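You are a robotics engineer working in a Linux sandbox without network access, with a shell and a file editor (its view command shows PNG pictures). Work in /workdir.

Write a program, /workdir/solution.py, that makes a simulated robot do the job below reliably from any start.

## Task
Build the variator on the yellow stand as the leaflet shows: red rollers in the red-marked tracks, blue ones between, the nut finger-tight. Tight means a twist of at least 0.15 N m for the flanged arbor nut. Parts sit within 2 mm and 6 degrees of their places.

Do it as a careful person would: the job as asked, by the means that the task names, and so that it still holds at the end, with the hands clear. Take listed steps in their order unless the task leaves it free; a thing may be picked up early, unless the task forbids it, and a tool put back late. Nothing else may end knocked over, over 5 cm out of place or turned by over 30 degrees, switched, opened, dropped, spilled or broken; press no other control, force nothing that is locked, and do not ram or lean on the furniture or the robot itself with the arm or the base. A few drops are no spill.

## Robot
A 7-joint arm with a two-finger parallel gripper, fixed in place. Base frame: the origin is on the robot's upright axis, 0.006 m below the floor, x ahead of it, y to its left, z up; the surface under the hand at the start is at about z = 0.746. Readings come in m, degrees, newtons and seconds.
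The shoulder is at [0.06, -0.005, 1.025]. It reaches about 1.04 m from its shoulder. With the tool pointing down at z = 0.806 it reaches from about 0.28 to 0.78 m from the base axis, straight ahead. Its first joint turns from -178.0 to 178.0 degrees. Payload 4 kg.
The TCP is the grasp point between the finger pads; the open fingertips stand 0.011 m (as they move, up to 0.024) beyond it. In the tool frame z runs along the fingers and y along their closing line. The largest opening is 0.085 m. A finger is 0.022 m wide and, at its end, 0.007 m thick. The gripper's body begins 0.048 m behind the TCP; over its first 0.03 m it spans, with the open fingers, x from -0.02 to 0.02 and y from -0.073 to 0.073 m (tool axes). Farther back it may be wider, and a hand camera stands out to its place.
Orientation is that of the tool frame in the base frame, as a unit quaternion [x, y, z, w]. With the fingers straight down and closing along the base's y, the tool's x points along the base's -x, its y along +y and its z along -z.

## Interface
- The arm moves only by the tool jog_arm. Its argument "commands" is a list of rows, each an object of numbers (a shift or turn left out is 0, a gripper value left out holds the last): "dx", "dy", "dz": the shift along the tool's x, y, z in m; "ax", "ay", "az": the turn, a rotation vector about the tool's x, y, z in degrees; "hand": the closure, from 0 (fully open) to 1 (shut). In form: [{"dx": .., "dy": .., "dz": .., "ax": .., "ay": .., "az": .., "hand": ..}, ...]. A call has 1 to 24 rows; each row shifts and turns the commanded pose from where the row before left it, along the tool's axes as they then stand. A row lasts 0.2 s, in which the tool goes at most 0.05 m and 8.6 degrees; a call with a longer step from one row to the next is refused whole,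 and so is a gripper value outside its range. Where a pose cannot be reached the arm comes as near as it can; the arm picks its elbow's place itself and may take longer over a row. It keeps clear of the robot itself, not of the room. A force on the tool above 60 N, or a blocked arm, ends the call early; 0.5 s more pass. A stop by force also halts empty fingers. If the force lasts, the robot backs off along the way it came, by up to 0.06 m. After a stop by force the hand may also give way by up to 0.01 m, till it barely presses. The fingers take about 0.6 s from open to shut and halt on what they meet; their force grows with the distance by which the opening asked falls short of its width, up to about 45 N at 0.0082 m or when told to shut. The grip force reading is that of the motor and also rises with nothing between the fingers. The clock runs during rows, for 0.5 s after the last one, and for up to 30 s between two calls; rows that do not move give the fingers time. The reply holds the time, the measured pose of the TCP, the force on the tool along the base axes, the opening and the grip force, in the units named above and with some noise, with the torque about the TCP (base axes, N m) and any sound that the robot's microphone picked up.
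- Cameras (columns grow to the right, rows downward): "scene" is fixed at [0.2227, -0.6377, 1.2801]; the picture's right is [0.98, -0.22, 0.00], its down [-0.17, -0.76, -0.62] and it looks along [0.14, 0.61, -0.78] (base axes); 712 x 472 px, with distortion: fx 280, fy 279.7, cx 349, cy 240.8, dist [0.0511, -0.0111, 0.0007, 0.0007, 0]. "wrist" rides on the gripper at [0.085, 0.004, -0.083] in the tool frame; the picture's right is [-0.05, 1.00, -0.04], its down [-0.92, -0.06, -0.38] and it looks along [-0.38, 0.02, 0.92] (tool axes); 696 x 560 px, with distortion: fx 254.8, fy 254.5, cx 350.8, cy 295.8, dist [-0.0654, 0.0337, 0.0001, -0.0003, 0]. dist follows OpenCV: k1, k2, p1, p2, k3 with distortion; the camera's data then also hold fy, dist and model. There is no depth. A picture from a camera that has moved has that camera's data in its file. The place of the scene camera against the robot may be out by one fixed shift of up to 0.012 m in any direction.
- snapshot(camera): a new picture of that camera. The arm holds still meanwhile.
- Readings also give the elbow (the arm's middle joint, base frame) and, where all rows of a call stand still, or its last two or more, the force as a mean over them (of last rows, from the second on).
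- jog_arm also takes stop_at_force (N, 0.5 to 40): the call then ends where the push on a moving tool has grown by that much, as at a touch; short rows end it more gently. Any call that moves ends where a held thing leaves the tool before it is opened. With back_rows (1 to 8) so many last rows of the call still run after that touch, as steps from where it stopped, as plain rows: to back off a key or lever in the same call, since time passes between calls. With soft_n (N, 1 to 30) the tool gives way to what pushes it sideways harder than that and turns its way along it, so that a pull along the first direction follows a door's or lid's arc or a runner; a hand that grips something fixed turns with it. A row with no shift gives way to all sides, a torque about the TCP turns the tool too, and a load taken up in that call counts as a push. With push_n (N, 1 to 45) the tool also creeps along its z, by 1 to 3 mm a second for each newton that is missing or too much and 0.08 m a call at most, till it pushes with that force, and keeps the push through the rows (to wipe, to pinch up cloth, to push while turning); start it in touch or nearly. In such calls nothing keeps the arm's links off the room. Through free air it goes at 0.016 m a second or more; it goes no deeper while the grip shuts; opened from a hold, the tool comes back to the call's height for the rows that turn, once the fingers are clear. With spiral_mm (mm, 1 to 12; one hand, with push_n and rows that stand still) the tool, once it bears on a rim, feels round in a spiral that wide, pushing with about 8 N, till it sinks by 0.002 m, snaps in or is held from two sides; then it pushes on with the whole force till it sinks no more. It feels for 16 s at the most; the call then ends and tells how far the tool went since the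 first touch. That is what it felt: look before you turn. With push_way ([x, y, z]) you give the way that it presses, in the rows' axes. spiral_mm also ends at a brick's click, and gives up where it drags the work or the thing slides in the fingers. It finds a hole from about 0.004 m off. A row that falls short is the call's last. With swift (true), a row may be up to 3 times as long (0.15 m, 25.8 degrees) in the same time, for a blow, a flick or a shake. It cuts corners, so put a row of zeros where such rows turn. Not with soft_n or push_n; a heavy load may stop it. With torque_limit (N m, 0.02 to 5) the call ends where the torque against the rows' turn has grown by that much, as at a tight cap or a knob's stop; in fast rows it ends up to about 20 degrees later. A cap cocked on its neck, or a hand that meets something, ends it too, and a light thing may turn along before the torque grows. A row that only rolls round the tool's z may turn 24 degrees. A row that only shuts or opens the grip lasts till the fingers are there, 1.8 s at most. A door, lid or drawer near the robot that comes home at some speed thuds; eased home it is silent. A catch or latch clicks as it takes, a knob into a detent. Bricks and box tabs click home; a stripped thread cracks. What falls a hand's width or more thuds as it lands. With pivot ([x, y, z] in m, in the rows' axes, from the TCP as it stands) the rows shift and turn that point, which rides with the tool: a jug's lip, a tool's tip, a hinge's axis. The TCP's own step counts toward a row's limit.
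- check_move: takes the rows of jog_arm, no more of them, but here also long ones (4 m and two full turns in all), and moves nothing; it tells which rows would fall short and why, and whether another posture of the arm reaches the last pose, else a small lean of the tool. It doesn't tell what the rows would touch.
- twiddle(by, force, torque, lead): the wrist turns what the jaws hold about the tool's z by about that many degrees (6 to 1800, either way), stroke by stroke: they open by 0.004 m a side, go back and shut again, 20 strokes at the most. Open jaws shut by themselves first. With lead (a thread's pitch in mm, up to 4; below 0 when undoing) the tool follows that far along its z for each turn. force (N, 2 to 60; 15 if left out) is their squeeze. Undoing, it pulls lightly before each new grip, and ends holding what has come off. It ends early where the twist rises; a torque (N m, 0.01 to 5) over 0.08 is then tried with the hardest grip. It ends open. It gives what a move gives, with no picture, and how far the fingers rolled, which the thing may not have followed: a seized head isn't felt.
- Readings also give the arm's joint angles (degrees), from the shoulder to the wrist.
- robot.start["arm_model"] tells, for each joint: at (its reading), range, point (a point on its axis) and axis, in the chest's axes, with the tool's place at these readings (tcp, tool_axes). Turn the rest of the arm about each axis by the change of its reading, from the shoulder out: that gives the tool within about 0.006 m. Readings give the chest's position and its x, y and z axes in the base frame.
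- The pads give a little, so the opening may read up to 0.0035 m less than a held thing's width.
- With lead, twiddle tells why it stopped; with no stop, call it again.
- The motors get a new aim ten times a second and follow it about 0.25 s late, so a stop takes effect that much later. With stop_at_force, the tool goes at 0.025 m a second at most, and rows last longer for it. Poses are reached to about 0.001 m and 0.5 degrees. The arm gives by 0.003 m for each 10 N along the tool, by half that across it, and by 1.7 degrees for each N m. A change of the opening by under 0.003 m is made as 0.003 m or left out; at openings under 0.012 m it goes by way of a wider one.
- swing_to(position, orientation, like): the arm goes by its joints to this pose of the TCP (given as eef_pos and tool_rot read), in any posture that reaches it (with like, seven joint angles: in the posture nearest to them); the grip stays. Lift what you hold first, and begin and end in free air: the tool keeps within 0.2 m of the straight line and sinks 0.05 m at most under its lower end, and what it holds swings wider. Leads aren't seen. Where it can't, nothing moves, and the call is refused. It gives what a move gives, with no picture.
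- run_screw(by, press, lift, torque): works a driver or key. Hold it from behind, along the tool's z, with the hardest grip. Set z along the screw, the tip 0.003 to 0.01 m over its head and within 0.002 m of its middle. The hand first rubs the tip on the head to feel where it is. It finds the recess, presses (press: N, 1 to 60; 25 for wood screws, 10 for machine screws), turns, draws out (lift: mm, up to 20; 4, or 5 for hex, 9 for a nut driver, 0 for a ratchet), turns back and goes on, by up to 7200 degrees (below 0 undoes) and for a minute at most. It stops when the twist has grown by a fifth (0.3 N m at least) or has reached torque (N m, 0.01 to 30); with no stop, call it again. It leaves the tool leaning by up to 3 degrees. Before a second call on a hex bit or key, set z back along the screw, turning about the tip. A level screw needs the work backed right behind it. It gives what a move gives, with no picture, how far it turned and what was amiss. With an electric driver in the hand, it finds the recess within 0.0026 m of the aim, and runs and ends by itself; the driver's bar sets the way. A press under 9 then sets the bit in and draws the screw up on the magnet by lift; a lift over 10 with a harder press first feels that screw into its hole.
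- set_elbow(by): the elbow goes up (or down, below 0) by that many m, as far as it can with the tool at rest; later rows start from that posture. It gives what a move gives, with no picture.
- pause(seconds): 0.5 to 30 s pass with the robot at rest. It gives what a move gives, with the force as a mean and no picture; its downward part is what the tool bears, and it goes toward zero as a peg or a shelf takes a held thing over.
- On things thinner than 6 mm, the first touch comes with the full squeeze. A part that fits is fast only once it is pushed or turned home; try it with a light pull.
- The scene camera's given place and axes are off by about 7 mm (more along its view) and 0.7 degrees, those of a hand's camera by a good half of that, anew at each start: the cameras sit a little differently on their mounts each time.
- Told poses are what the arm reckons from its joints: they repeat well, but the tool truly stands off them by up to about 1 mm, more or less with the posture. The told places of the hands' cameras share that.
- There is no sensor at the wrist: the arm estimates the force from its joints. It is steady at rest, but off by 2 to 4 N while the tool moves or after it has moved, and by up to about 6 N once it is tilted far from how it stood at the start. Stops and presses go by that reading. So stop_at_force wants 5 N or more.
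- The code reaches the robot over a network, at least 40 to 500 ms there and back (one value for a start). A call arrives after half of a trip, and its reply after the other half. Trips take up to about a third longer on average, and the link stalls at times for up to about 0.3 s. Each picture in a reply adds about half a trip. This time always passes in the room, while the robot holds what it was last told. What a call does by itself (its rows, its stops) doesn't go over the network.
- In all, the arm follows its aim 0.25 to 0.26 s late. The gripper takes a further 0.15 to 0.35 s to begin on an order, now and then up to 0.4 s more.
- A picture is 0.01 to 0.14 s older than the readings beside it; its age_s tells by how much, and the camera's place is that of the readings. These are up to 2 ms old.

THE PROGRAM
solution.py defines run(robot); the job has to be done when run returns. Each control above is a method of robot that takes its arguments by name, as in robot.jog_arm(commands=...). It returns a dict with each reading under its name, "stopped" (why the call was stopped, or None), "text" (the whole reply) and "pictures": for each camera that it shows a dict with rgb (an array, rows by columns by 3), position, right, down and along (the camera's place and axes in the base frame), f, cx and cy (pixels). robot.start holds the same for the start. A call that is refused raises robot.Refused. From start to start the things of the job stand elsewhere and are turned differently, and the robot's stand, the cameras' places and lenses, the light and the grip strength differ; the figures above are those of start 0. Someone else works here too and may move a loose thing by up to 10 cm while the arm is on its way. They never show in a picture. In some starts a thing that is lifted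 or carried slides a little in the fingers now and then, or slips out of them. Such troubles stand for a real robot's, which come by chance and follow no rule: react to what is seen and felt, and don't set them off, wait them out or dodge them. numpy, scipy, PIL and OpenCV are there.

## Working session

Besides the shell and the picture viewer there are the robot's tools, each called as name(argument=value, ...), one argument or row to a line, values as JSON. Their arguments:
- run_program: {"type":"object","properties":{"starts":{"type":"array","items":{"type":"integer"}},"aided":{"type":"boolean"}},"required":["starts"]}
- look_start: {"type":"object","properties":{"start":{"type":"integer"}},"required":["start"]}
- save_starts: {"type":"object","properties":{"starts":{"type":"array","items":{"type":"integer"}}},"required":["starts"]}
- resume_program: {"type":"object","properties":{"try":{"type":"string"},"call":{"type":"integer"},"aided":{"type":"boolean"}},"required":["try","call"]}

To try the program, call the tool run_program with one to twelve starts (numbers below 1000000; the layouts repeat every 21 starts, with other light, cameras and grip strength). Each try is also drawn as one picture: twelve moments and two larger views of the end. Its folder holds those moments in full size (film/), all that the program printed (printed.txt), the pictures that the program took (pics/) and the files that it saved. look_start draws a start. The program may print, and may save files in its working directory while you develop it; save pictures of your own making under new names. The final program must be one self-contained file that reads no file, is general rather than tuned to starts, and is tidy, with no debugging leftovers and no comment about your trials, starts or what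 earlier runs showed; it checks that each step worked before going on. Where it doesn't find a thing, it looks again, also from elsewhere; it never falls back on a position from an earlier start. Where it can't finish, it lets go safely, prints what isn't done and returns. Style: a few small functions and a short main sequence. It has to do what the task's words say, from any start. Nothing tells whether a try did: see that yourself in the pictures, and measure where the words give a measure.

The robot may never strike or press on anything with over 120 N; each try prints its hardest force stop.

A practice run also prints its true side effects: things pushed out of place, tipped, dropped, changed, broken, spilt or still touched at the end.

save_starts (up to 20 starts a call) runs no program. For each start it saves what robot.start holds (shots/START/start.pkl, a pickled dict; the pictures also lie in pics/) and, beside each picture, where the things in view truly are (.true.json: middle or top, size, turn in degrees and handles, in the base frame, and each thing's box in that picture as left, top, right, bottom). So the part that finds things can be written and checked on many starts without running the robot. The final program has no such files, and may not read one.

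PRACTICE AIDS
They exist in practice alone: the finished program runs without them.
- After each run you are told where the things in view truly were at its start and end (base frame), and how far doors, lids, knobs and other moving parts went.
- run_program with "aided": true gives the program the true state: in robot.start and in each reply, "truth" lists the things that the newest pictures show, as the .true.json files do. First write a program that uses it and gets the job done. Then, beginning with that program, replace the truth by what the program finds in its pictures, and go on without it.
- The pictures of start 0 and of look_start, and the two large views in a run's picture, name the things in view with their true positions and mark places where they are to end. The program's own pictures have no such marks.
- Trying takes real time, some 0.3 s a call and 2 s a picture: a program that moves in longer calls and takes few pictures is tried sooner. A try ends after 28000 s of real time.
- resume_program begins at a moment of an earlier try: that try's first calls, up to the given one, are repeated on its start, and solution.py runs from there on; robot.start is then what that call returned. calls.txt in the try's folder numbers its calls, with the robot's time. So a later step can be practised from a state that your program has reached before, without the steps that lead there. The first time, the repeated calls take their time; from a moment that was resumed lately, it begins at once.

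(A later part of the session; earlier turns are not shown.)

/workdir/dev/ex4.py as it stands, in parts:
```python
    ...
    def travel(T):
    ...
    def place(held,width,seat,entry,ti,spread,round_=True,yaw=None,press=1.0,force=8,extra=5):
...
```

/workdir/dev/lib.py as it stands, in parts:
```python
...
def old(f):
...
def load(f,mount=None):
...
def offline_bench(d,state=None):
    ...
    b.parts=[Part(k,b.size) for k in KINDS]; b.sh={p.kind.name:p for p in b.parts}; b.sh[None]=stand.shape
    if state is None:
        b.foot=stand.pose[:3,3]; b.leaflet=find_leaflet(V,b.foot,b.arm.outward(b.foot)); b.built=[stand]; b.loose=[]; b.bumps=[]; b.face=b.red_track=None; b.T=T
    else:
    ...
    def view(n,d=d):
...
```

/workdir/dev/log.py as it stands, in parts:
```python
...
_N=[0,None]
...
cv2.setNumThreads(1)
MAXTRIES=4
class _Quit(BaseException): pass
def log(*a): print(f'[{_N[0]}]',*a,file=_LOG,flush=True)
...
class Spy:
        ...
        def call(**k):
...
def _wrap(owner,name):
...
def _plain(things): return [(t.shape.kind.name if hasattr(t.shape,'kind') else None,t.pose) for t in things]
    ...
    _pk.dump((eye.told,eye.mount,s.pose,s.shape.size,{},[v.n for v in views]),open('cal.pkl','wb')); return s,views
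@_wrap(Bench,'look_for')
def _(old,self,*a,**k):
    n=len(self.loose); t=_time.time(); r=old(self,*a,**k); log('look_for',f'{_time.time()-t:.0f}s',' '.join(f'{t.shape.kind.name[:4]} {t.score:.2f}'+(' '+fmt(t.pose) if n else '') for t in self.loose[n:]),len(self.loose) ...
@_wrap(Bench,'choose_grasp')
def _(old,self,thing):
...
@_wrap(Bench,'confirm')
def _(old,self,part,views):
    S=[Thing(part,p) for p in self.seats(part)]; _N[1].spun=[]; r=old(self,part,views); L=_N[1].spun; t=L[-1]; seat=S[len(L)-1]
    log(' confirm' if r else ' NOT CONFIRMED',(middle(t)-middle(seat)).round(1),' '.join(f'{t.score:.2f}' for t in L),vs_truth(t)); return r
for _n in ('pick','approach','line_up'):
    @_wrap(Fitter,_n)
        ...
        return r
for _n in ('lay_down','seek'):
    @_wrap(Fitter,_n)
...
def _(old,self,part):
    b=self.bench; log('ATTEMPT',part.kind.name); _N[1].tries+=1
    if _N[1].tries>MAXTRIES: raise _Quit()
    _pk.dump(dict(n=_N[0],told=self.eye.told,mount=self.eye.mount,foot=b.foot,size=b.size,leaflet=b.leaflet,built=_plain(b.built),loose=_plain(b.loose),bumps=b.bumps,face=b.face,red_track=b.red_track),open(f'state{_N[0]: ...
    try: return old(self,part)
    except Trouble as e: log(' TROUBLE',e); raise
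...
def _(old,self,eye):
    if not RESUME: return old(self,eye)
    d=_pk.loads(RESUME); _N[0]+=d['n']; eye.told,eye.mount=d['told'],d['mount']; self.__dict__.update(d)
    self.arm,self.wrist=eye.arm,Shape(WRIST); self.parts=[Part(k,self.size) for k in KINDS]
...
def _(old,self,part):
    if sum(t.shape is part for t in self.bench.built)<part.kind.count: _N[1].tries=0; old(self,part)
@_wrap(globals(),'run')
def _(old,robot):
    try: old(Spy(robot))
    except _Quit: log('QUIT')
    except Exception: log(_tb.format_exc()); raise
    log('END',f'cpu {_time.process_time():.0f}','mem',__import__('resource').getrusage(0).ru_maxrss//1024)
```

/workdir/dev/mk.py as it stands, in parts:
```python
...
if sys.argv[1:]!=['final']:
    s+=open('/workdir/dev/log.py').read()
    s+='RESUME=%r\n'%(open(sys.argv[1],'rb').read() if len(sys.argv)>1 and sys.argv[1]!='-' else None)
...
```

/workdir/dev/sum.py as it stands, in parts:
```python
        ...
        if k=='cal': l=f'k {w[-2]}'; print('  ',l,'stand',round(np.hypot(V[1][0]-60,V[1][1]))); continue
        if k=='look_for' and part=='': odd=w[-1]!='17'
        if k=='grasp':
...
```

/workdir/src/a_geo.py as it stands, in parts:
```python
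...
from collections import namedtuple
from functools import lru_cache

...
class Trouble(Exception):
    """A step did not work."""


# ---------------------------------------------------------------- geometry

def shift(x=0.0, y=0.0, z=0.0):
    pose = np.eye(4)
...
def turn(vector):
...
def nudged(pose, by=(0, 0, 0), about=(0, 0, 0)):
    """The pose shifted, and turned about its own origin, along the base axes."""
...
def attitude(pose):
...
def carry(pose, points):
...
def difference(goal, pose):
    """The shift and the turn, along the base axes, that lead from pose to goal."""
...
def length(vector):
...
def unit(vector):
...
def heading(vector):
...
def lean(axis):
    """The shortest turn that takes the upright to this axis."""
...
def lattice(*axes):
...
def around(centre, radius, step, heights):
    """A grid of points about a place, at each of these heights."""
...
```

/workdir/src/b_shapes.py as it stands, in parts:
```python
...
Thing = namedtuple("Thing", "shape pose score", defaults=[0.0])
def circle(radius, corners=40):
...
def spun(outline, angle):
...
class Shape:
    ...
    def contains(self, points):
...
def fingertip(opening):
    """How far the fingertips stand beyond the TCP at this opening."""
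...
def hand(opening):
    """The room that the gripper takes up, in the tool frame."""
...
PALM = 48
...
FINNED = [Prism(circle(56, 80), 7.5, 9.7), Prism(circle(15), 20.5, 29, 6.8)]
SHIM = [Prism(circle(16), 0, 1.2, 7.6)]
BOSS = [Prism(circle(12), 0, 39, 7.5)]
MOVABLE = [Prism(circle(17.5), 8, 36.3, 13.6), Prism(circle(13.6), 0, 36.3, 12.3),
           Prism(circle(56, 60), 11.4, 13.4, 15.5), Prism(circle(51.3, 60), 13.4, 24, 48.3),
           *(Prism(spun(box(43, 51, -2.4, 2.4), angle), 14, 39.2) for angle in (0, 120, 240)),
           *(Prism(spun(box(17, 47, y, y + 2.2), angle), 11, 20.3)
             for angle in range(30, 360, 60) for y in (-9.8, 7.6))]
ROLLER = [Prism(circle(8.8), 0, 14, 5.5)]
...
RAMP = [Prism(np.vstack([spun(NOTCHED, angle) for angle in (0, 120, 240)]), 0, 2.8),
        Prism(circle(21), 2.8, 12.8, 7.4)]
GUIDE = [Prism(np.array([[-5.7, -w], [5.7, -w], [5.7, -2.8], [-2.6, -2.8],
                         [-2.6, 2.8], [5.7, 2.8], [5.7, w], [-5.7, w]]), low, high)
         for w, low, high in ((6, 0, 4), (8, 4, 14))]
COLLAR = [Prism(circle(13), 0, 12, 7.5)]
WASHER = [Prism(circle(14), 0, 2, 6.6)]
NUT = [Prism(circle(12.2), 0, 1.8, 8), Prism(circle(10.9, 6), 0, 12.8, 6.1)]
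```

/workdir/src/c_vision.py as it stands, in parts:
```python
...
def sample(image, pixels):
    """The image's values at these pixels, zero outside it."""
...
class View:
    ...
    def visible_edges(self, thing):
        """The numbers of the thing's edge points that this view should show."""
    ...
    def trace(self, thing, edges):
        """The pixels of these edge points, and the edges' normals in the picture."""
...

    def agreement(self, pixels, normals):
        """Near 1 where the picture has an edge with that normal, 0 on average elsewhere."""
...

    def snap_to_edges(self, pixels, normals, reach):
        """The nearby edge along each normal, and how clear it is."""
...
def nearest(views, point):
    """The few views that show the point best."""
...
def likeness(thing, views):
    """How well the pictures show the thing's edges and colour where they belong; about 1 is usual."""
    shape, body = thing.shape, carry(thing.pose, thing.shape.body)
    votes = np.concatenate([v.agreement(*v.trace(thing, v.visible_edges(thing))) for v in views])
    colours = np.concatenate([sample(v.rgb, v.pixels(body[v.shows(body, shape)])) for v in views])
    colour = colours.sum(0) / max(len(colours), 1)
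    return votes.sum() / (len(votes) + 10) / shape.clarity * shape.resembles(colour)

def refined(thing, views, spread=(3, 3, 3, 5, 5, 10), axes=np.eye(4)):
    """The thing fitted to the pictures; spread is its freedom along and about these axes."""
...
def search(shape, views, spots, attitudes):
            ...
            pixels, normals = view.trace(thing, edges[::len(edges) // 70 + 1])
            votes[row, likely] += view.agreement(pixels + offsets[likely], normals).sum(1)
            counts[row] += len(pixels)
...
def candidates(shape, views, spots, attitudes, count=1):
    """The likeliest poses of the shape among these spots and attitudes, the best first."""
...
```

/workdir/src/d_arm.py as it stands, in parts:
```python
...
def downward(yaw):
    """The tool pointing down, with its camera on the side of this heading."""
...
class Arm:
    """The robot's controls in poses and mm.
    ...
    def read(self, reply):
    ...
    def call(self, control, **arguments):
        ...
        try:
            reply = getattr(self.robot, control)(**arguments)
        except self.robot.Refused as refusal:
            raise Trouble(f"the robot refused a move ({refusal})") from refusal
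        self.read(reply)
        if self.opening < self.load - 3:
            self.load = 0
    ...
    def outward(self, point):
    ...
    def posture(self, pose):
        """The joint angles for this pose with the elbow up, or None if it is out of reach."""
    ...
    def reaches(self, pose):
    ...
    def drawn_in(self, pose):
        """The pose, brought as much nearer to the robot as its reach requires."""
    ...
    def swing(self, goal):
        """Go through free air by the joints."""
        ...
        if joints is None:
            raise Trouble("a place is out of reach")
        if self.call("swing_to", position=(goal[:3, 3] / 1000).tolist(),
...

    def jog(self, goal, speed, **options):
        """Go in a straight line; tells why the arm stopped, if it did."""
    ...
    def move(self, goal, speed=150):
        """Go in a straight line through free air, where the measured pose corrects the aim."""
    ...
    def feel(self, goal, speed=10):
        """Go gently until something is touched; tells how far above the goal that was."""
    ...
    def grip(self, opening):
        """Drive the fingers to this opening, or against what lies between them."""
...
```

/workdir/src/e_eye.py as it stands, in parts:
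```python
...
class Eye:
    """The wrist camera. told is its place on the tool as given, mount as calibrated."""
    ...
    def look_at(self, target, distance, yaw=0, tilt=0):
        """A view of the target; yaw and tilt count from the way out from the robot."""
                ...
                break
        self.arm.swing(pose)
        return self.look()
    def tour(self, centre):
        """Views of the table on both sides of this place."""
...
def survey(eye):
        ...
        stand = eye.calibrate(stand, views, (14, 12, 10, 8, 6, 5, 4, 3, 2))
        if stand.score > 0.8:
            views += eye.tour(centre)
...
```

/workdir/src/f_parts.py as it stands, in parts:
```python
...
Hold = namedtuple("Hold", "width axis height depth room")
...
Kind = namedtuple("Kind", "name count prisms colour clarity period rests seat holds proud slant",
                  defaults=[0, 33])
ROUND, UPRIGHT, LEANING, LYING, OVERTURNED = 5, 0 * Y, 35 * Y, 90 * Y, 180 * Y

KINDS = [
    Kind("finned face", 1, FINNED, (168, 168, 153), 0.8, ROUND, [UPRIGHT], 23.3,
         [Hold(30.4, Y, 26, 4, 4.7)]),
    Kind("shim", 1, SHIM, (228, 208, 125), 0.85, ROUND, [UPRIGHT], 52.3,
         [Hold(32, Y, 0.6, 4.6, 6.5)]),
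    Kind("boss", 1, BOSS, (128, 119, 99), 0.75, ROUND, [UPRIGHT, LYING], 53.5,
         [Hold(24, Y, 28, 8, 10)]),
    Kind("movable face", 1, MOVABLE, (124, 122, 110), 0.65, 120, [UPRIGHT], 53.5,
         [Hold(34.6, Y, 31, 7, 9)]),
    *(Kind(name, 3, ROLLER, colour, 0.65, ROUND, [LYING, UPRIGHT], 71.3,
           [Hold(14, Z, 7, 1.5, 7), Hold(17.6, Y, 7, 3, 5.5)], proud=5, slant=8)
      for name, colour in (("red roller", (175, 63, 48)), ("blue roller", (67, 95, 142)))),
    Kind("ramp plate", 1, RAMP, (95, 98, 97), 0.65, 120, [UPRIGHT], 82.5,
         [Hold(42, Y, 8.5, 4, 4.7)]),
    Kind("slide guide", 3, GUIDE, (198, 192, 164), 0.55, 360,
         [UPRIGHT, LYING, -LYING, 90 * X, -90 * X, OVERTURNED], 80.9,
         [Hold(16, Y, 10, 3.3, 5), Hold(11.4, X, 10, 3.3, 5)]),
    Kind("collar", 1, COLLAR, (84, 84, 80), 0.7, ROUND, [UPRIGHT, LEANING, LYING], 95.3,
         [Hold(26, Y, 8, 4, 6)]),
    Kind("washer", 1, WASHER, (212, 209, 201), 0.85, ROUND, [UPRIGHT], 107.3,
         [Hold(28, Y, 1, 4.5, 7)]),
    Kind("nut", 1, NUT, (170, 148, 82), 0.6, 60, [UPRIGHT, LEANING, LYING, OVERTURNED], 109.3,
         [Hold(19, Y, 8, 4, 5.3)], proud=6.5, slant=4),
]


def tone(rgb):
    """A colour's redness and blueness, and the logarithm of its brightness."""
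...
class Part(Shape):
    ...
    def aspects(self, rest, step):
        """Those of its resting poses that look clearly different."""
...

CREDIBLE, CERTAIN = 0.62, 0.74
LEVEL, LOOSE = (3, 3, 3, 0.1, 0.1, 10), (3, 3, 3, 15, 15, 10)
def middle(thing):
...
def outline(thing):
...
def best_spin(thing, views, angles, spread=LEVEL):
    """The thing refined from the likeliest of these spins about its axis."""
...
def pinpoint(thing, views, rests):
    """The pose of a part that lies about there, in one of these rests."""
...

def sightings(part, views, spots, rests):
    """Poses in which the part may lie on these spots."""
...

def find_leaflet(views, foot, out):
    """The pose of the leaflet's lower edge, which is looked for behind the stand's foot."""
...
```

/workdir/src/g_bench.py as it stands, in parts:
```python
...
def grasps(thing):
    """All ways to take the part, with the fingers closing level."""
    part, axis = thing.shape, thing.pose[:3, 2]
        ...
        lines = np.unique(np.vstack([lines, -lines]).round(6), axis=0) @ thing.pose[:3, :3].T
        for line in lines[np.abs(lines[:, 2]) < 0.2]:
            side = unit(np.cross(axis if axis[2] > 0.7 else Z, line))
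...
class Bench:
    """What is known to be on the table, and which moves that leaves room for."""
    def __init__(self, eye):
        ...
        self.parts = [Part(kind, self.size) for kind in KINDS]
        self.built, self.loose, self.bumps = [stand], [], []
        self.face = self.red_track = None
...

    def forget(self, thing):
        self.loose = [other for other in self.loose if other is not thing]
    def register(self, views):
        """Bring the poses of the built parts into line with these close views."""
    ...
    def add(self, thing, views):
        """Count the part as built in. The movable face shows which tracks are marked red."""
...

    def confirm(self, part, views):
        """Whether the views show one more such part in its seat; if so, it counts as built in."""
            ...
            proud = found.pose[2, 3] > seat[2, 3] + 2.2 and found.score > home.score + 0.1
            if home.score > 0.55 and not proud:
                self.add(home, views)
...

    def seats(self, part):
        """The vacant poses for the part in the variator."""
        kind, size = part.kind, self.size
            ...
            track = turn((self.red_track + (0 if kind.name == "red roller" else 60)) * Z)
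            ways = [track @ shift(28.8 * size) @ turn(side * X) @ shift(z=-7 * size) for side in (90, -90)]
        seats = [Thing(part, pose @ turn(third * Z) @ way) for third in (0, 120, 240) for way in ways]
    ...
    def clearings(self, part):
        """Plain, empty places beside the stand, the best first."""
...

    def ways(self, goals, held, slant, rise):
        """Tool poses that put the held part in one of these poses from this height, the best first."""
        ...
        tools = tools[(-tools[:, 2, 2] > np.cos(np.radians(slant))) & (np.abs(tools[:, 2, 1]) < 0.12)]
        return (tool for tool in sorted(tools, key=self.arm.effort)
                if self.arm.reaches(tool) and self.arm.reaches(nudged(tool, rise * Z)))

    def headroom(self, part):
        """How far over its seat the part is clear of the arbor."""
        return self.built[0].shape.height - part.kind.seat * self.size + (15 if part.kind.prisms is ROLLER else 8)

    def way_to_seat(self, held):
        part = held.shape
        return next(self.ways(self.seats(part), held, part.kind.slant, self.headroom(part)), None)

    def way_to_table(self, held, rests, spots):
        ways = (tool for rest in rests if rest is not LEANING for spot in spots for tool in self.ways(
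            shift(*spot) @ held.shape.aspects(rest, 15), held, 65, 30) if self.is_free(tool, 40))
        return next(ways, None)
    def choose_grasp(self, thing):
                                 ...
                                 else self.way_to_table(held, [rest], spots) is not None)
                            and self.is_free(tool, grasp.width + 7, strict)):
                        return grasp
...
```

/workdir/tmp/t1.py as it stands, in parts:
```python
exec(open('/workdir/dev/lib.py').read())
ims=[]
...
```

```bash
cd /workdir && python3 - <<'E'
p='src/c_vision.py'; s=open(p).read()
a=s.index('    def agreement(self'); b=s.index('    def snap_to_edges')
s=s[:a]+'''    def support(self, pixels, normals):
        """How many of these edge points the picture bears out; edges that all run one way count little."""
        slants = np.c_[normals ** 2 @ [1, -1], 2 * normals.prod(1)]
        votes = (sample(self.slant, pixels) * slants).sum(-1)
        return votes.sum(-1) - 1.4 * length(votes @ (slants - slants.sum(0) / max(len(slants), 1)))

'''+s[b:]
s=s.replace("    votes = np.concatenate([v.agreement(*v.trace(thing, v.visible_edges(thing))) for v in views])\n",
"    traces = [view.trace(thing, view.visible_edges(thing)) for view in views]\n    support = sum(view.support(*trace) for view, trace in zip(views, traces))\n")
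s=s.replace("    return votes.sum() / (len(votes) + 10) / shape.clarity","    return support / (sum(len(pixels) for pixels, _ in traces) + 10) / shape.clarity")
s=s.replace("view.agreement(pixels + offsets[likely], normals).sum(1)","view.support(pixels + offsets[likely], normals)")
open(p,'w').write(s)
E
cat > tmp/scores.py <<'E'
exec(open('dev/lib.py').read())
cv2.setNumThreads(1)
import re
R={}
def note(k,n,x): R.setdefault(k,{}).setdefault(n,[]).append(x)
for d in sys.argv[1:]:
    b=offline_bench(d,27); note('stand','far',likeness(b.built[0],b.views)); note('stand','first',likeness(b.built[0],b.views[:4]))
    for t in b.loose: note(t.shape.kind.name,'far',likeness(t,nearest(b.views,middle(t))))
    ns=sorted(int(f[-7:-4]) for f in glob.glob(d+'/v*.pkl')); L=[l.split() for l in open(d+'/log.txt')]
    def state(n):
        s=pickle.load(open(f'{d}/state{n:03d}.pkl','rb')); b.__dict__.update(s); b.built,b.loose=([Thing(b.sh[n],p,1) for n,p in L] for L in (b.built,b.loose))
    for w in L:
        if len(w)<2: continue
        n=int(w[0][1:-1]); last=lambda k:[b.view(m) for m in [m for m in ns if m<=n][-k:]]
        if w[1]=='ATTEMPT': name=' '.join(w[2:]); state(n); part=b.sh[name]; n0=n
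        if w[1]=='grasp' and n==n0:
            c=np.array(re.findall(r'\[([^\]]+)\]',' '.join(w))[1].split(),float)+b.foot*Z; t=min(b.loose,key=lambda t:length(middle(t)-c))
        if w[1]=='grasp' and n>n0: note(name,'near',pinpoint(t,last(2),part.kind.rests[:2]).score)
        if w[1]=='NO' and w[2]=='approach': note(name,'gone',pinpoint(t,last(1),part.kind.rests).score)
        if w[1]=='register': V=last(2); note(name,'empty',max(refined(Thing(part,s),V,(2,2,.3,.1,.1,3)).score for s in b.seats(part)))
        if w[1]=='confirm': V=last(3); note(name,'seated',max(best_spin(Thing(part,s),V,range(0,60 if name=='nut' else 1,5),(2,2,.3,.1,.1,3)).score for s in b.seats(part)))
pickle.dump(R,open('tmp/sc_'+sys.argv[1][-1]+'.pkl','wb'))
E
cat > tmp/scores2.py <<'E'
import pickle,glob,numpy as np
R={}
for f in glob.glob('tmp/sc_*.pkl'):
    for k,d in pickle.load(open(f,'rb')).items():
        for n,x in d.items(): R.setdefault(k,{}).setdefault(n,[]).extend(x)
for k,d in R.items(): print(f'{k:13s}',' | '.join(f'{n} {min(x):.2f} {np.median(x):.2f}' if n not in('gone','empty') else f'{n} <{max(x):.2f}' for n,x in d.items()).replace('0.','.'))
E
(timeout 550 python3 tmp/scores.py runs/023_start{1,4,6} runs/019_start8 & timeout 550 python3 tmp/scores.py runs/023_start{3,7} runs/019_start0; wait); python3 tmp/scores2.py; dev/lg 023_start6 | grep -E '^\[(14[0-9]|15[0-9]|18[0-9]|19[0-9]|20[0-9]|21[0-9]|22[0-9])\]' | grep -v -E 'NO pick|ATTEMPT|SEEK' | cut -c1-140
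```

```text
[147] NO approach 20.8
[155] look_for 3s red 1.00 [ 296.1 -757. 748.4] lean[35.6 45.3] yaw-48.8 1
[155] grasp red roller 0.94 [ 351.1 -648.1 17.7] r710 t90 | tilt 0 yaw -40 w 13.8 0s
[182] confirm [-0.4 -0.6 -0.1] 0.08 0.27 0.09 0.10 0.69 truth[ 1.7 -0.3 0.2] t8
[182] grasp red roller 1.00 [ 300.7 -760.6 10. ] r798 t58 | tilt 20 yaw 34 w 17.4 0s
[190] NO approach 24.8
[198] look_for 5s red 0.98 [ 148.5 -597.5 742. ] lean[-57.7 -69. ] yaw154.3 1
[198] grasp red roller 0.98 [ 143.2 -593.1 -0.1] r599 t90 | tilt 0 yaw -48 w 13.8 0s
[202] NO approach 20.8
[210] look_for 4s red 1.02 [ 156. -607.6 760. ] lean[58.2 68.6] yaw-37.1 1
[210] grasp red roller 1.02 [ 150.8 -603.1 17.9] r610 t90 | tilt 0 yaw 41 w 17.4 0s
[217] grasp red roller 1.07 [ 150.6 -602.9 18.2] r610 t90 truth[-0.3 -0.9 0.3] t38 | tilt 0 yaw 40 w 17.4 0s
[221] NO line_up 17.6
[221] LAY_DOWN
[228] grasp red roller 0.00 [ 320. -405.3 9. ] r482 t90 truth[258.5 -20.4 -9. ] t38 | tilt 0 yaw -78 w 13.8 0sTraceback (most recent call last):
  File "/workdir/tmp/scores.py", line 15, in <module>
    if w[1]=='ATTEMPT': name=' '.join(w[2:]); state(n); part=b.sh[name]; n0=n
                                              ~~~~~^^^
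  File "/workdir/tmp/scores.py", line 11, in state
    s=pickle.load(open(f'{d}/state{n:03d}.pkl','rb')); b.__dict__.update(s); b.built,b.loose=([Thing(b.sh[n],p,1) for n,p in L] for L in (b.built,b.loose))
                  ~~~~^^^^^^^^^^^^^^^^^^^^^^^^^^^^^^
FileNotFoundError: [Errno 2] No such file or directory: 'runs/023_start7/state389.pkl'
Traceback (most recent call last):
  File "/workdir/tmp/scores.py", line 15, in <module>
    if w[1]=='ATTEMPT': name=' '.join(w[2:]); state(n); part=b.sh[name]; n0=n
                                              ~~~~~^^^
  File "/workdir/tmp/scores.py", line 11, in state
    s=pickle.load(open(f'{d}/state{n:03d}.pkl','rb')); b.__dict__.update(s); b.built,b.loose=([Thing(b.sh[n],p,1) for n,p in L] for L in (b.built,b.loose))
                  ~~~~^^^^^^^^^^^^^^^^^^^^^^^^^^^^^^
FileNotFoundError: [Errno 2] No such file or directory: 'runs/023_start4/state476.pkl'
```

```bash
cd /workdir && sed -i "s/        if len(w)<2: continue/        if len(w)<2 or (w[1]=='ATTEMPT' and not glob.glob(f'{d}\/state{int(w[0][1:-1]):03d}.pkl')): continue/" tmp/scores.py && (timeout 550 python3 tmp/scores.py runs/023_start{1,4,6} runs/019_start8 & timeout 550 python3 tmp/scores.py runs/023_start{3,7} runs/019_start0; wait); python3 tmp/scores2.py; dev/lg 023_start3 | grep -E '^\[(56[0-9])\]' | cut -c1-140; grep -E '^\[(48[6-9]|490|49[89]|50[01]|51[0-3])\]  ' runs/023_start3/log.txt | tr -s ' ' | sed 's/M \[.*\] w/w/; s/q347.*\] t/t/' | cut -c1-150
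```

```text
stand         far .97 .98 | first .96 .99
finned face   far .91 .97 | near .93 .98 | empty <.23 | seated .70 .73
movable face  far .88 .95 | near 1.00 1.08 | empty <.17 | seated .92 .97
ramp plate    far .87 .91 | near .89 .96 | empty <.28 | seated .75 .80
washer        far .96 1.03 | near 1.00 1.01 | empty <.22 | seated .75 .78
shim          far .88 .97 | near .87 .97 | empty <.25 | seated .67 .77
collar        far .61 .95 | near .80 .89 | empty <.50 | seated .47 .57
blue roller   far .81 .92 | near .92 1.10 | empty <.23 | seated .27 .42 | gone <-.00
slide guide   far -.02 .66 | near .73 1.13 | empty <.26 | seated .73 .87 | gone <.60
nut           far .74 .83 | near .94 1.02 | empty <.27 | seated 1.03 1.03
boss          far .74 .95 | near .64 .96 | empty <.12 | seated .50 .71
red roller    far .66 .84 | near .80 1.05 | empty <.18 | seated .10 .32 | gone <1.19
[563] grasp nut 1.26 [ 185.4 -730.6 15.1] r741 t0 truth[ 0.4 0.5 -1.1] t0 | tilt 5 yaw 12 w 18.9 0s
[567] NO line_up 18.9
[567] LAY_DOWN
[486] jog_arm 5 {'stop_at_force': 7} [ 244.8 -537.4 799.4] F [1.6, -0.6, 2.2] w 33.2 0.0 t 903.5 
[487] grasp collar 0.92 [ 244. -536.9 6.1] r568 t0 truth[ 0.1 0.1 -1.2] t0 | tilt -0 yaw -2 w 25.9 0s
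[488] jog_arm 1 [ 244.6 -536.6 794.2] F [2.6, -0.2, 0.2] w 33.2 0.1 t 906.0 
[489] jog_arm 7 {'stop_at_force': 7} [ 244.4 -536.9 781.5] F [0.3, 2.0, 2.5] w 33.5 0.1 t 908.5 STOP
[490] jog_arm 3 [ 244. -536.4 810.9] F [1.4, 0.7, -1.1] w 33.2 0.1 t 910.2 
[490] NO pick 33.2
[490] grasp collar 0.92 [ 244. -536.9 6.1] r568 t0 truth[ 0. 0.2 -1.2] t0 | tilt -0 yaw 58 w 25.9 0s
[498] grasp collar 0.96 [ 243.8 -537.2 6.1] r568 t0 truth[ 0.2 -0.3 -1.2] t0 | tilt -0 yaw 63 w 25.9 0s
[499] jog_arm 1 [ 244.7 -536.6 794. ] F [0.9, 0.1, 0.3] w 33.2 0.1 t 926.7 
[500] jog_arm 7 {'stop_at_force': 7} [ 243.9 -537.6 781.4] F [1.0, 1.8, 2.6] w 33.2 0.1 t 929.5 STOP
[501] jog_arm 3 [ 244.1 -537.2 811. ] F [0.1, 0.9, 0.1] w 33.2 0.1 t 931.0 
[501] NO pick 33.2
[501] grasp collar 0.96 [ 243.8 -537.2 6.1] r568 t0 truth[-0.9 -0. -0.9] t0 | tilt -30 yaw -52 w 25.9 2s
[510] jog_arm 1 [ 240. -540.9 795.9] F [2.1, -1.1, -0.9] w 33.2 0.0 t 952.9 
[511] jog_arm 7 {'stop_at_force': 7} [ 240.8 -540.4 776.1] F [3.1, -2.7, 0.6] w 33.2 0.0 t 955.1 
[512] jog_arm 1 [ 240.7 -540.5 776.4] F [2.9, -2.5, 0.8] w 25.7 17.9 t 956.7 
[513] jog_arm 3 [ 240.6 -540.3 806.6] F [2.6, -0.9, -1.9] w 25.7 18.1 t 958.1 
```

```bash
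cd /workdir && python3 - <<'E'
import re
# ---- parts
p='src/f_parts.py'; s=open(p).read()
a=s.index('KINDS = ['); b=s.index('def tone(rgb):')
s=s[:a]+'''KINDS = [
    Kind("finned face", 1, FINNED, (168, 168, 153), 0.77, ROUND, [UPRIGHT, LEANING], 23.3,
         [Hold(30.4, Y, 26, 4, 4.7)]),
    Kind("shim", 1, SHIM, (228, 208, 125), 0.8, ROUND, [UPRIGHT, LEANING], 52.3,
         [Hold(32, Y, 0.6, 4.6, 6.5)]),
    Kind("boss", 1, BOSS, (128, 119, 99), 0.66, ROUND, [UPRIGHT, LYING], 53.5,
         [Hold(24, Y, 28, 8, 10)]),
    Kind("movable face", 1, MOVABLE, (124, 122, 110), 0.63, 120, [UPRIGHT, LEANING], 53.5,
         [Hold(34.6, Y, 31, 7, 9)]),
    *(Kind(name, 3, ROLLER, colour, 0.58, ROUND, [LYING, UPRIGHT], 71.3,
           [Hold(14, Z, 7, 1.5, 7), Hold(17.6, Y, 7, 3, 5.5)], proud=5, slant=8)
      for name, colour in (("red roller", (175, 63, 48)), ("blue roller", (67, 95, 142)))),
    Kind("ramp plate", 1, RAMP, (95, 98, 97), 0.6, 120, [UPRIGHT, LEANING], 82.5,
         [Hold(42, Y, 8.5, 4, 4.7)]),
    Kind("slide guide", 3, GUIDE, (198, 192, 164), 0.45, 360,
         [UPRIGHT, LYING, -LYING, 90 * X, -90 * X, OVERTURNED], 80.9,
         [Hold(16, Y, 10, 3.3, 5), Hold(11.4, X, 10, 3.3, 5)]),
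    Kind("collar", 1, COLLAR, (84, 84, 80), 0.62, ROUND, [UPRIGHT, LEANING, LYING], 95.3,
         [Hold(26, Y, 8, 4, 6)]),
    Kind("washer", 1, WASHER, (212, 209, 201), 0.83, ROUND, [UPRIGHT, LEANING], 107.3,
         [Hold(28, Y, 1, 4.5, 7)]),
    Kind("nut", 1, NUT, (170, 148, 82), 0.54, 60, [UPRIGHT, LEANING, 102 * Y, OVERTURNED], 109.3,
         [Hold(19, Y, 8, 4, 5.3), Hold(24.4, X, 1, 3, 6)], proud=6.5, slant=4),
]


'''+s[b:]
s=s.replace("CREDIBLE, CERTAIN = 0.62, 0.74","FAINT, CREDIBLE, CERTAIN = 0.36, 0.5, 0.66")
a=s.index('def sightings('); b=s.index('def find_leaflet(')
s=s[:a]+s[b:]
open(p,'w').write(s)

# ---- arm
p='src/d_arm.py'; s=open(p).read()
s=s.replace('''        try:
            reply = getattr(self.robot, control)(**arguments)
        except self.robot.Refused as refusal:
            raise Trouble(f"the robot refused a move ({refusal})") from refusal
''','''        try:
            reply = getattr(self.robot, control)(**arguments)
        except self.robot.Refused as refusal:
            raise NoWay(f"the robot refused a move ({refusal})") from refusal
''')
s=s.replace('raise Trouble("a place is out of reach")','raise NoWay("a place is out of reach")')
s=s.replace('''    def jog(self, goal''','''    def travel(self, goal):
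        """Swing there, if need be by way of a plain posture."""
        try:
            self.swing(goal)
        except NoWay:
            halfway = (self.pose[:3, 3] + goal[:3, 3]) / 2
            self.swing(self.drawn_in(shift(*halfway) @ downward(heading(self.outward(halfway)))))
            self.swing(goal)

    def jog(self, goal''')
open(p,'w').write(s)
p='src/a_geo.py'; s=open(p).read()
s=s.replace('''    """A step did not work."""
''','''    """A step did not work."""


class NoWay(Trouble):
    """The arm cannot make a move."""
''')
open(p,'w').write(s)
p='src/e_eye.py'; s=open(p).read()
s=s.replace("self.arm.swing(pose)","self.arm.travel(self.arm.drawn_in(pose))").replace("if stand.score > 0.8:","if stand.score > 0.75:")
open(p,'w').write(s)

# ---- bench
p='src/g_bench.py'; s=open(p).read()
s=s.replace("np.abs(lines[:, 2]) < 0.2]","np.abs(lines[:, 2]) < min(np.abs(lines[:, 2]).min() + 0.15, 0.55)]")
s=s.replace('"""All ways to take the part, with the fingers closing level."""','"""All ways to take the part, with the fingers closing as nearly level as they can."""')
a=s.index('        self.built, self.loose, self.bumps = '); b=s.index('    def forget(self')
s=s[:a]+'''        self.built, self.loose, self.bumps, self.blanks = [stand], [], [], []
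        self.face = self.red_track = None
        for part in sorted(self.parts, key=lambda part: -part.radius - part.height):
            self.look_for(part, self.views, self.foot, 560)

    def missing(self, part):
        return sum(thing.shape is part for thing in self.built + self.loose) < part.kind.count

    def spots(self, centre, radius):
        """Where a part may lie about this place: on the table, a board, a peg or a large thing."""
        table = self.foot[2]
        layers = [around(centre, radius, 2, table + np.array([0, 9, 18]))]
        layers += [around(middle(thing), 60, 2, np.arange(table + 27, outline(thing)[:, 2].max(), 9))
                   for thing in self.built[:1] + self.loose if thing.shape.radius > 40]
        spots = np.vstack([layer.reshape(-1, 3) for layer in layers])
        across, behind, _ = carry(inv(self.leaflet), spots).T
        return spots[(np.abs(behind + 170) < 330) & ((np.abs(across) > 215) | (behind < 0))]

    def plausibility(self, thing):
        """A sighting's score, less if it lies on something known or where a close look showed nothing."""
        score, centre = thing.score, middle(thing)
        for others, axes in ((self.built, 3), (self.loose, 2)):
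            for other in others:
                gap = middle(other) - centre
                if length(gap[:axes]) < min(thing.shape.radius, other.shape.radius, 15):
                    return 0
                if length(gap[:2]) < other.shape.radius:
                    score = 0.75 * thing.score
        return score * 0.75 ** sum(length(centre - blank) < 12 for blank in self.blanks)

    def look_for(self, part, views, centre, radius):
        """Take note of the missing parts of this kind that the views show about this place."""
        spots = self.spots(centre, radius)
        for rest in part.kind.rests:
            if self.missing(part):
                roughs = candidates(part, views, spots, part.aspects(rest, 40), 4 + 2 * part.kind.count)
                found = [pinpoint(rough, views, [rest]) for rough in roughs]
                for thing in sorted(found, key=self.plausibility, reverse=True):
                    if self.missing(part) and self.plausibility(thing) > CREDIBLE:
                        self.loose.append(thing)

'''+s[b:]
s=s.replace("def confirm(self, part, views):","def confirm(self, part, views, least):").replace("if home.score > 0.55 and not proud:","if home.score > least and not proud:")
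s=s.replace('''    def seats(self, part):
        """The vacant poses for the part in the variator."""''','''    def seats(self, part, held=False):
        """The vacant poses for the part in the variator; a held roller keeps the fingers off the hub."""''')
s=s.replace("shift(28.8 * size) @","shift((26.3 + 2.5 * held) * size) @")
s=s.replace('''        return (tool for tool in sorted(tools, key=self.arm.effort)
                if self.arm.reaches(tool) and self.arm.reaches(nudged(tool, rise * Z)))''','''        return (tool for tool in sorted(tools, key=self.arm.effort)
                if self.arm.reaches(tool) and self.arm.reaches(nudged(tool, rise * Z))
                and self.is_free(tool, 40, strict))''').replace("def ways(self, goals, held, slant, rise):","def ways(self, goals, held, slant, rise, strict):")
s=s.replace("self.ways(self.seats(part), held, part.kind.slant, self.headroom(part)), None)","self.ways(self.seats(part, True), held, part.kind.slant, self.headroom(part), False), None)")
s=s.replace("held, 65, 30) if self.is_free(tool, 40))","held, 65, 30, True))")
s=s.replace("(15 if part.kind.prisms is ROLLER else 8)","(18 if part.kind.prisms is ROLLER else 12)")
s=s.replace('''                            and self.is_free(tool, grasp.width + 7, strict)):''','''                            and not hand(round(grasp.width + 3)).contains(outline(held)).any()
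                            and self.is_free(tool, grasp.width + 7, strict)):''')
open(p,'w').write(s)
E
cat > src/h_build.py <<'E'


# ---------------------------------------------------------------- handling

PECKS = [(0, 0), (0, 0), *circle(0.8, 2), *circle(1.7, 2), *spun(circle(0.9, 4), 45),
         *circle(2.7, 2), *spun(circle(1.8, 4), 45)]


class Fitter:
    """Moves the parts. held is the part in the hand, with its pose in the tool frame."""

    def __init__(self, arm):
        self.arm, self.eye = arm, Eye(arm)
        self.bench = Bench(self.eye)
        self.held = self.origin = None

    def aloft(self, pose):
        """The pose, at a height where the hand clears all that is on the table."""
        lowest = min(pose[2, 3], outline(Thing(self.bench.wrist, pose))[:, 2].min() + 20)
        return self.arm.drawn_in(nudged(pose, (self.bench.foot[2] + 200 - lowest) * Z))

    def rise(self):
        above = self.aloft(self.arm.aim)
        if above[2, 3] > self.arm.pose[2, 3] + 5:
            self.arm.move(above)

    def fly_over(self, pose):
        self.rise()
        self.arm.travel(self.aloft(pose))

    def stepped_back(self, tool, rise, back=60, aside=0):
        """A pose above the tool's from which the camera looks more nearly straight down on its work."""
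        pose = self.arm.drawn_in(nudged(tool, carry(turn(heading(tool[:, 0]) * Z), [-back, aside, rise])))
        return pose if self.bench.is_free(pose, 60) else self.arm.drawn_in(nudged(tool, (rise + 30) * Z))

    def look(self):
        held = [Thing(self.held.shape, self.arm.pose @ self.held.pose)] if self.arm.load else []
        return self.eye.look(self.bench.built + held)

    def seek(self, part):
        """Find a part again: under the hand first, then in its seat, then all over the table."""
        bench = self.bench
        centre = np.r_[self.arm.pose[:2, 3], bench.foot[2]]
        self.rise()
        self.arm.grip(85)
        for target in (centre, bench.foot):
            views = [self.eye.look_at(target + np.r_[aside, 0], 320) for aside in circle(70, 3)]
            for view in views:
                view.blockers += bench.built
            bench.look_for(part, views, target, 180)
            if not bench.missing(part) or target is bench.foot and bench.confirm(part, views, CREDIBLE):
                return
        bench.views = views + self.eye.tour(bench.foot)
        bench.look_for(part, bench.views, bench.foot, 620)

    def approach(self, thing):
        """Go close to a part and see how it lies; gives the grasp."""
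        arm, bench, rests = self.arm, self.bench, thing.shape.kind.rests
        grasp = bench.choose_grasp(thing)
        for _ in range(4):
            viewpoint = self.stepped_back(grasp.tool, 55)
            self.fly_over(viewpoint)
            arm.grip(grasp.width + 7)
            arm.move(viewpoint)
            views = [self.look()]
            seen = pinpoint(grasp.thing, views, rests)
            if seen.score > CREDIBLE:
                arm.move(arm.drawn_in(nudged(grasp.tool, 45 * Z)))
                arm.feel(nudged(grasp.tool, 22 * Z), speed=25)
                views.append(self.look())
                seen = pinpoint(grasp.thing, views, rests)
            if seen.score < CERTAIN or likeness(seen, views[-1:]) < FAINT:
                bench.blanks.append(middle(thing))
                raise Trouble("it is not where it was seen")
            planned, grasp = grasp, bench.choose_grasp(seen)
            if length(difference(grasp.tool, planned.tool)[1]) < 25 and grasp.width == planned.width:
                return grasp
        raise Trouble("it is not clear how it lies")

    def pick(self, thing):
        """Take a part and lift it. A thin one may lie flat, so that the fingers land beside it."""
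        arm, bench = self.arm, self.bench
        bench.forget(thing)
        grasp = self.approach(thing)
        arm.move(nudged(grasp.tool, 18 * Z))
        short = arm.feel(grasp.tool, speed=14)
        if thing.shape.height < 3 and 1.5 < short < 6.5:
            arm.jog(nudged(arm.aim, -1.5 * Z), speed=10)
        elif short > 3:
            tips = lattice([-8, 0, 8], np.array([-1, 1]) * (arm.opening / 2 + 3), [fingertip(arm.opening)])
            bench.bumps.append(carry(arm.pose, tips).reshape(-1, 3))
            bench.loose.append(grasp.thing)
            raise Trouble("something is in the way of the fingers")
        arm.grip(grasp.width - 10)
        if abs(arm.opening - grasp.width) > 2.5:
            arm.grip(max(arm.opening, grasp.width) + 7)
            raise Trouble("the fingers missed it")
        arm.load, self.origin = arm.opening, arm.pose
        self.held = Thing(thing.shape, inv(grasp.tool) @ grasp.thing.pose)
        self.held.pose[:3, 3] -= carry(inv(grasp.tool), arm.pose[:3, 3]) * [1, 0, 1]
        arm.move(nudged(arm.aim, 30 * Z), speed=60)

    def check_hold(self, view):
        """See how the part sits in the fingers, as it may have slid."""
        part, pose = self.held.shape, view.tool @ self.held.pose
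        steady = refined(Thing(part, pose), [view], (1, 0.3, 0.3, 0.5, 2, 1), view.tool)
        across = np.cross(unit(pose[:3, 3] - view.pose[:3, 3]), view.tool[:3, 1])
        spots = pose[:3, 3] + np.arange(-9, 9.1, 0.5)[:, None] * across
        attitudes = [turn(angle * view.tool[:3, 1]) @ attitude(pose) for angle in range(-20, 21, 5)]
        slid = refined(*candidates(part, [view], spots, attitudes), [view], (1, 0.3, 1, 1, 5, 2), view.tool)
        moved = slid.score > steady.score + 0.1 or length(difference(steady.pose, pose)[0]) > 1.3
        self.held = Thing(part, inv(view.tool) @ (slid if moved else steady).pose)

    def line_up(self):
        """Bring the held part over its seat; gives the tool's pose for that seat."""
        arm, bench, part = self.arm, self.bench, self.held.shape
        tool = bench.way_to_seat(self.held)
        if tool is None or abs(arm.load - part.kind.holds[0].width * part.size) > 2.5:
            raise Trouble("it cannot be built in as it is held")
        hover = nudged(tool, bench.headroom(part) * Z)
        self.fly_over(self.stepped_back(hover, 40))
        views = [self.look()]
        arm.move(hover, speed=80)
        views.append(self.look())
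        bench.register(views)
        if part.kind.prisms is not ROLLER:
            self.check_hold(views[1])
        tools = (np.array(bench.seats(part, True))[:, None] @ part.spins @ inv(self.held.pose)).reshape(-1, 4, 4)
        tool = min(tools, key=lambda option: sum(map(length, difference(option, tool))))
        if length(lean(-tool[:3, 2])) > 1.5 * part.kind.slant:
            raise Trouble("it has turned in the fingers")
        return tool

    def insert(self, tool):
        """Lower the held part into its fit, trying close by where it catches."""
        arm, part = self.arm, self.held.shape
        goal = nudged(tool, part.kind.proud * part.size * Z)
        goal[2, 3] = max(goal[2, 3], outline(self.bench.built[0])[:, 2].max() - PALM + 3)
        short = arm.pose[2, 3] - goal[2, 3] - 4
        for aside in PECKS:
            aim = nudged(goal, goal[:3, :2] @ aside * [1, 1, 0])
            arm.move(nudged(aim, (short + 4) * Z), speed=30)
            short = arm.feel(nudged(aim, -2 * Z)) - 2
            if short < 2.5:
                return
        arm.move(nudged(tool, self.bench.headroom(part) * Z), speed=40)
        raise Trouble("it does not go in")

    def tighten(self):
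        """Run the nut down its thread until the twist is well above finger-tight."""
        self.arm.load = 0
        for _ in range(6):
            stopped = self.arm.call("twiddle", by=1800, force=15, torque=0.4, lead=1.25 * float(self.bench.size))
            if stopped and "rose to the torque" in stopped:
                return
        raise Trouble("it does not become tight")

    def release(self):
        """Let go of the seated part, and see that it stays in its seat."""
        arm, part = self.arm, self.held.shape
        if arm.load:
            arm.grip(arm.load + 4)
        arm.move(nudged(arm.aim, 25 * Z), speed=60)
        views = [self.look()]
        arm.move(arm.drawn_in(nudged(arm.aim, max(self.bench.headroom(part) - 25, 0) * Z)))
        for viewpoint in [self.stepped_back(arm.aim, 10, *way) for way in ((45, 35), (100, -35))]:
            arm.move(viewpoint)
            views.append(self.look())
        if not self.bench.confirm(part, views, FAINT):
            raise Trouble("it does not lie in its seat")

    def lay_down(self):
        """Set the held part down beside the stand, on its usual face if the hand can turn that far."""
        arm, bench, part = self.arm, self.bench, self.held.shape
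        tool = bench.way_to_table(self.held, part.kind.rests, bench.clearings(part))
        tool = self.origin if tool is None else tool
        self.fly_over(tool)
        arm.move(arm.drawn_in(nudged(tool, 55 * Z)))
        arm.feel(nudged(tool, 8 * Z), speed=25)
        arm.feel(nudged(tool, -3 * Z))
        bench.loose.append(Thing(part, arm.pose @ self.held.pose))
        arm.grip(arm.load + 7)
        arm.move(nudged(arm.aim, 30 * Z), speed=60)

    def attempt(self, part):
        """Do what brings a part of this kind nearest to being built in."""
        things = [thing for thing in self.bench.loose if thing.shape is part]
        if self.arm.load:
            self.lay_down()
        elif not things or self.bench.missing(part) and self.lost:
            self.lost = False
            self.seek(part)
        else:
            self.lost = True
            self.pick(min(things, key=lambda thing: length(middle(thing) - self.bench.foot)))
            self.insert(self.line_up())
            if part.kind.prisms is NUT:
                self.tighten()
            self.release()

    def install(self, part):
        """Build in one part of this kind, taking it anew or looking for it as often as need be."""
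        done, reason, self.lost = len(self.bench.built), "it is not to be found", False
        for _ in range(16):
            try:
                self.attempt(part)
            except Trouble as trouble:
                reason = trouble
            if len(self.bench.built) > done:
                return
        raise Trouble(reason)


def run(robot):
    steps = [kind.name for kind in KINDS for _ in range(kind.count)]
    try:
        fitter = Fitter(Arm(robot))
        for part in fitter.bench.parts:
            for _ in range(part.kind.count):
                fitter.install(part)
                steps.pop(0)
        fitter.rise()
        print("The variator is built and its nut is tight.")
    except Trouble as trouble:
        print(f"Stopped: {trouble}. Not fitted: {', '.join(steps)}.")
E
python3 - <<'E'
p='/workdir/dev/log.py'; s=open(p).read()
a=s.index("@_wrap(Bench,'look_for')"); b=s.index("@_wrap(Bench,'choose_grasp')")
s=s[:a]+'''@_wrap(Bench,'look_for')
def _(old,self,part,*a,**k):
    n=len(self.loose); t=_time.process_time(); old(self,part,*a,**k); log('look_for',part.kind.name,f'{_time.process_time()-t:.0f}s',' '.join(f'{t.score:.2f} {(middle(t)-self.foot*Z).round()} t{length(lean(t.pose[:3,2])):.0f}' for t in self.loose[n:]),'MISSING' if self.missing(part) else '')
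'''+s[b:]
s=s.replace("def _(old,self,part,views):","def _(old,self,part,views,least):").replace("r=old(self,part,views);","r=old(self,part,views,least);")
a=s.index("for _n in ('pick'"); b=s.index("for _n in ('lay_down'")
s=s[:a]+s[b:]
s=s.replace("bumps=b.bumps,","bumps=b.bumps,blanks=b.blanks,held=(_plain([self.held])[0],self.origin) if self.arm.load else None,lost=self.lost,")
s=s.replace("self.__dict__.update(d)","self.blanks=[]; self.__dict__.update(d)")
s=s.replace("    b=self.bench; log('ATTEMPT'","""    b=self.bench
    if b.__dict__.get('held'): self.held=Thing(part,b.held[0][1]); self.origin=b.held[1]; self.arm.load=self.arm.opening; b.held=None
    if b.__dict__.pop('lost',0): self.lost=True
    log('ATTEMPT'""")
s=s.replace("MAXTRIES=4","MAXTRIES=9")
open(p,'w').write(s)
p='/workdir/dev/lib.py'; s=open(p).read()
s=s.replace("    if state is None:","    b.blanks=[]\n    if state is None:")
open(p,'w').write(s)
p='/workdir/dev/sum.py'; s=open(p).read()
s=s.replace("odd=w[-1]!='17'","odd='MISSING' in l or min(map(float,re.findall(r' (\\d\\.\\d\\d) ',l)))<.62")
open(p,'w').write(s)
E
(timeout 550 python3 tmp/scores.py runs/023_start{1,4,6} runs/019_start8 & timeout 550 python3 tmp/scores.py runs/023_start{3,7} runs/019_start0; wait); python3 tmp/scores2.py
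```

```text
stand         far .97 .98 | first .96 .99
finned face   far .95 1.01 | near .97 1.02 | empty <.24 | seated .73 .75
movable face  far .91 .98 | near 1.03 1.11 | empty <.18 | seated .95 1.00
ramp plate    far .94 .99 | near .96 1.04 | empty <.31 | seated .81 .87
washer        far .99 1.05 | near 1.02 1.04 | empty <.23 | seated .77 .80
shim          far .93 1.03 | near .92 1.03 | empty <.27 | seated .71 .81
collar        far .69 1.07 | near .90 1.00 | empty <.56 | seated .53 .65
blue roller   far .91 1.03 | near 1.03 1.23 | empty <.26 | seated .53 .66 | gone <-.00
slide guide   far -.03 .80 | near .89 1.38 | empty <.31 | seated .89 1.07 | gone <.73
nut           far .82 .92 | near 1.05 1.14 | empty <.30 | seated 1.14 1.14
boss          far .84 1.08 | near .72 1.09 | empty <.14 | seated .57 .81
red roller    far .74 .94 | near .90 1.19 | empty <.03 | seated .55 .69 | gone <1.34
```

```bash
cd /workdir && python3 - <<'E'
p='src/h_build.py'; s=open(p).read()
a=s.index('    def attempt(self, part):')
s=s[:a]+'''    def attempt(self, part):
        """One try at building in a part of this kind, from wherever the last one left off."""
        if self.arm.load:
            self.lay_down()
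        if self.bench.missing(part):
            self.seek(part)
        things = [thing for thing in self.bench.loose if thing.shape is part]
        if things:
            self.pick(min(things, key=lambda thing: length(middle(thing) - self.bench.foot)))
            self.insert(self.line_up())
            if part.kind.prisms is NUT:
                self.tighten()
            self.release()

    def install(self, part):
        """Build in all parts of this kind, taking them anew or looking for them as need be."""
        reason = "it is not to be found"
        for _ in range(8 + 2 * part.kind.count):
            try:
                self.attempt(part)
            except Trouble as trouble:
                reason = trouble
            if sum(thing.shape is part for thing in self.bench.built) == part.kind.count:
                return
        raise Trouble(f"{part.kind.name}: {reason}")

    def withdraw(self):
        """Put down whatever is still held, and lift the hand clear."""
        if self.arm.load:
            with suppress(Trouble):
                self.lay_down()
        with suppress(Trouble):
            self.rise()


def run(robot):
    steps = [kind.name for kind in KINDS]
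    try:
        fitter = Fitter(Arm(robot))
        try:
            for part in fitter.bench.parts:
                fitter.install(part)
                steps.pop(0)
        finally:
            fitter.withdraw()
        print("The variator is built and its nut is tight.")
    except Trouble as trouble:
        print(f"Stopped ({trouble}). Not done: {', '.join(steps)}.")
'''
open(p,'w').write(s)
p='src/a_geo.py'; s=open(p).read()
s=s.replace("from functools import","from contextlib import suppress\nfrom functools import")
open(p,'w').write(s)
p='dev/log.py'; s=open(p).read()
s=s.replace("lost=self.lost,","").replace("    if b.__dict__.pop('lost',0): self.lost=True\n","")
s=s.replace("if _N[1].tries>MAXTRIES: raise _Quit()","if _N[1].tries>MAXTRIES+2*part.kind.count: raise _Quit()").replace("MAXTRIES=9","MAXTRIES=3")
s=s.replace("<part.kind.count: _N[1].tries=0; old(self,part)","""<part.kind.count:
        _N[1].tries=0
        try: old(self,part)
        except _Quit:
            log('SKIPPED',part.kind.name); print('SKIPPED',part.kind.name)
            if part.radius>40 or part.kind.name in ('boss','collar'): raise
            self.withdraw()""")
open(p,'w').write(s)
E
cat > dev/f_park.py <<'E'

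_DONE=set()
@_wrap(Fitter,'line_up')
def _(old,self):
    n=self.held.shape.kind.name
    if n in ('shim','washer') and n not in _DONE: _DONE.add(n); raise Trouble('FAULT park')
    return old(self)
E
cat > tmp/mem.py <<'E'
exec(open('dev/lib.py').read())
cv2.setNumThreads(1)
import resource
for d in sys.argv[1:]:
    b=offline_bench(d); t0=time.process_time(); L=pickle.load(open(d+'/state027.pkl','rb'))['leaflet']
    for part in sorted(b.parts,key=lambda p:-p.radius-p.height): b.look_for(part,b.views,b.foot,560)
    print(d,difference(L,b.leaflet),' '.join(f'{t.shape.kind.name[:4]} {t.score:.2f}' for t in b.loose),len(b.loose),[middle(t).round() for t in b.loose if 'guide' in t.shape.kind.name],resource.getrusage(0).ru_maxrss//1024,round(time.process_time()-t0),flush=True)
E
(timeout 550 python3 tmp/mem.py runs/023_start{4,6} & timeout 550 python3 tmp/mem.py runs/023_start{7,3}; wait)
```

```text
runs/023_start7 (array([-6.22, -8.52,  0.  ]), array([0.  , 0.  , 0.49])) mova 0.92 finn 1.02 ramp 0.97 boss 1.00 coll 1.06 nut 0.89 slid 1.00 slid 0.97 slid 0.58 red  0.98 red  0.97 red  0.93 blue 1.13 blue 0.92 blue 0.91 shim 0.93 wash 0.99 17 [array([ 190., -859.,  755.]), array([ 220., -568.,  756.]), array([ 148., -650.,  764.])] 343 105
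runs/023_start4 (array([2.1 , 2.01, 0.  ]), array([ 0.  ,  0.  , -0.03])) mova 0.93 finn 0.95 ramp 0.94 boss 0.85 coll 0.70 nut 0.98 slid 1.05 slid 0.66 slid 0.62 red  0.97 red  0.85 red  0.84 blue 1.08 blue 1.05 blue 1.03 shim 1.02 wash 1.04 17 [array([ 252., -760.,  740.]), array([ 125., -566.,  748.]), array([ 111., -554.,  749.])] 340 111
runs/023_start6 (array([22.85, 16.98,  0.  ]), array([ 0.  ,  0.  , -0.01])) mova 1.00 finn 1.05 ramp 1.05 boss 1.17 nut 0.91 coll 1.13 slid 0.90 slid 0.75 slid 0.60 red  0.99 red  0.98 red  0.74 blue 1.07 blue 1.04 blue 1.00 shim 1.01 wash 1.05 17 [array([ 175., -579.,  758.]), array([ 188., -504.,  758.]), array([ 253., -663.,  758.])] 449 98
runs/023_start3 (array([ 9.03, 10.24,  0.  ]), array([0.  , 0.  , 0.48])) mova 0.99 finn 1.01 ramp 0.99 boss 1.09 coll 0.93 nut 0.99 slid 1.12 slid 0.80 slid 0.50 red  1.13 red  1.02 red  0.98 blue 1.11 blue 1.11 blue 1.07 shim 1.14 wash 1.05 17 [array([ 306., -671.,  766.]), array([ 278., -726.,  765.]), array([ 436., -861.,  754.])] 465 142
```

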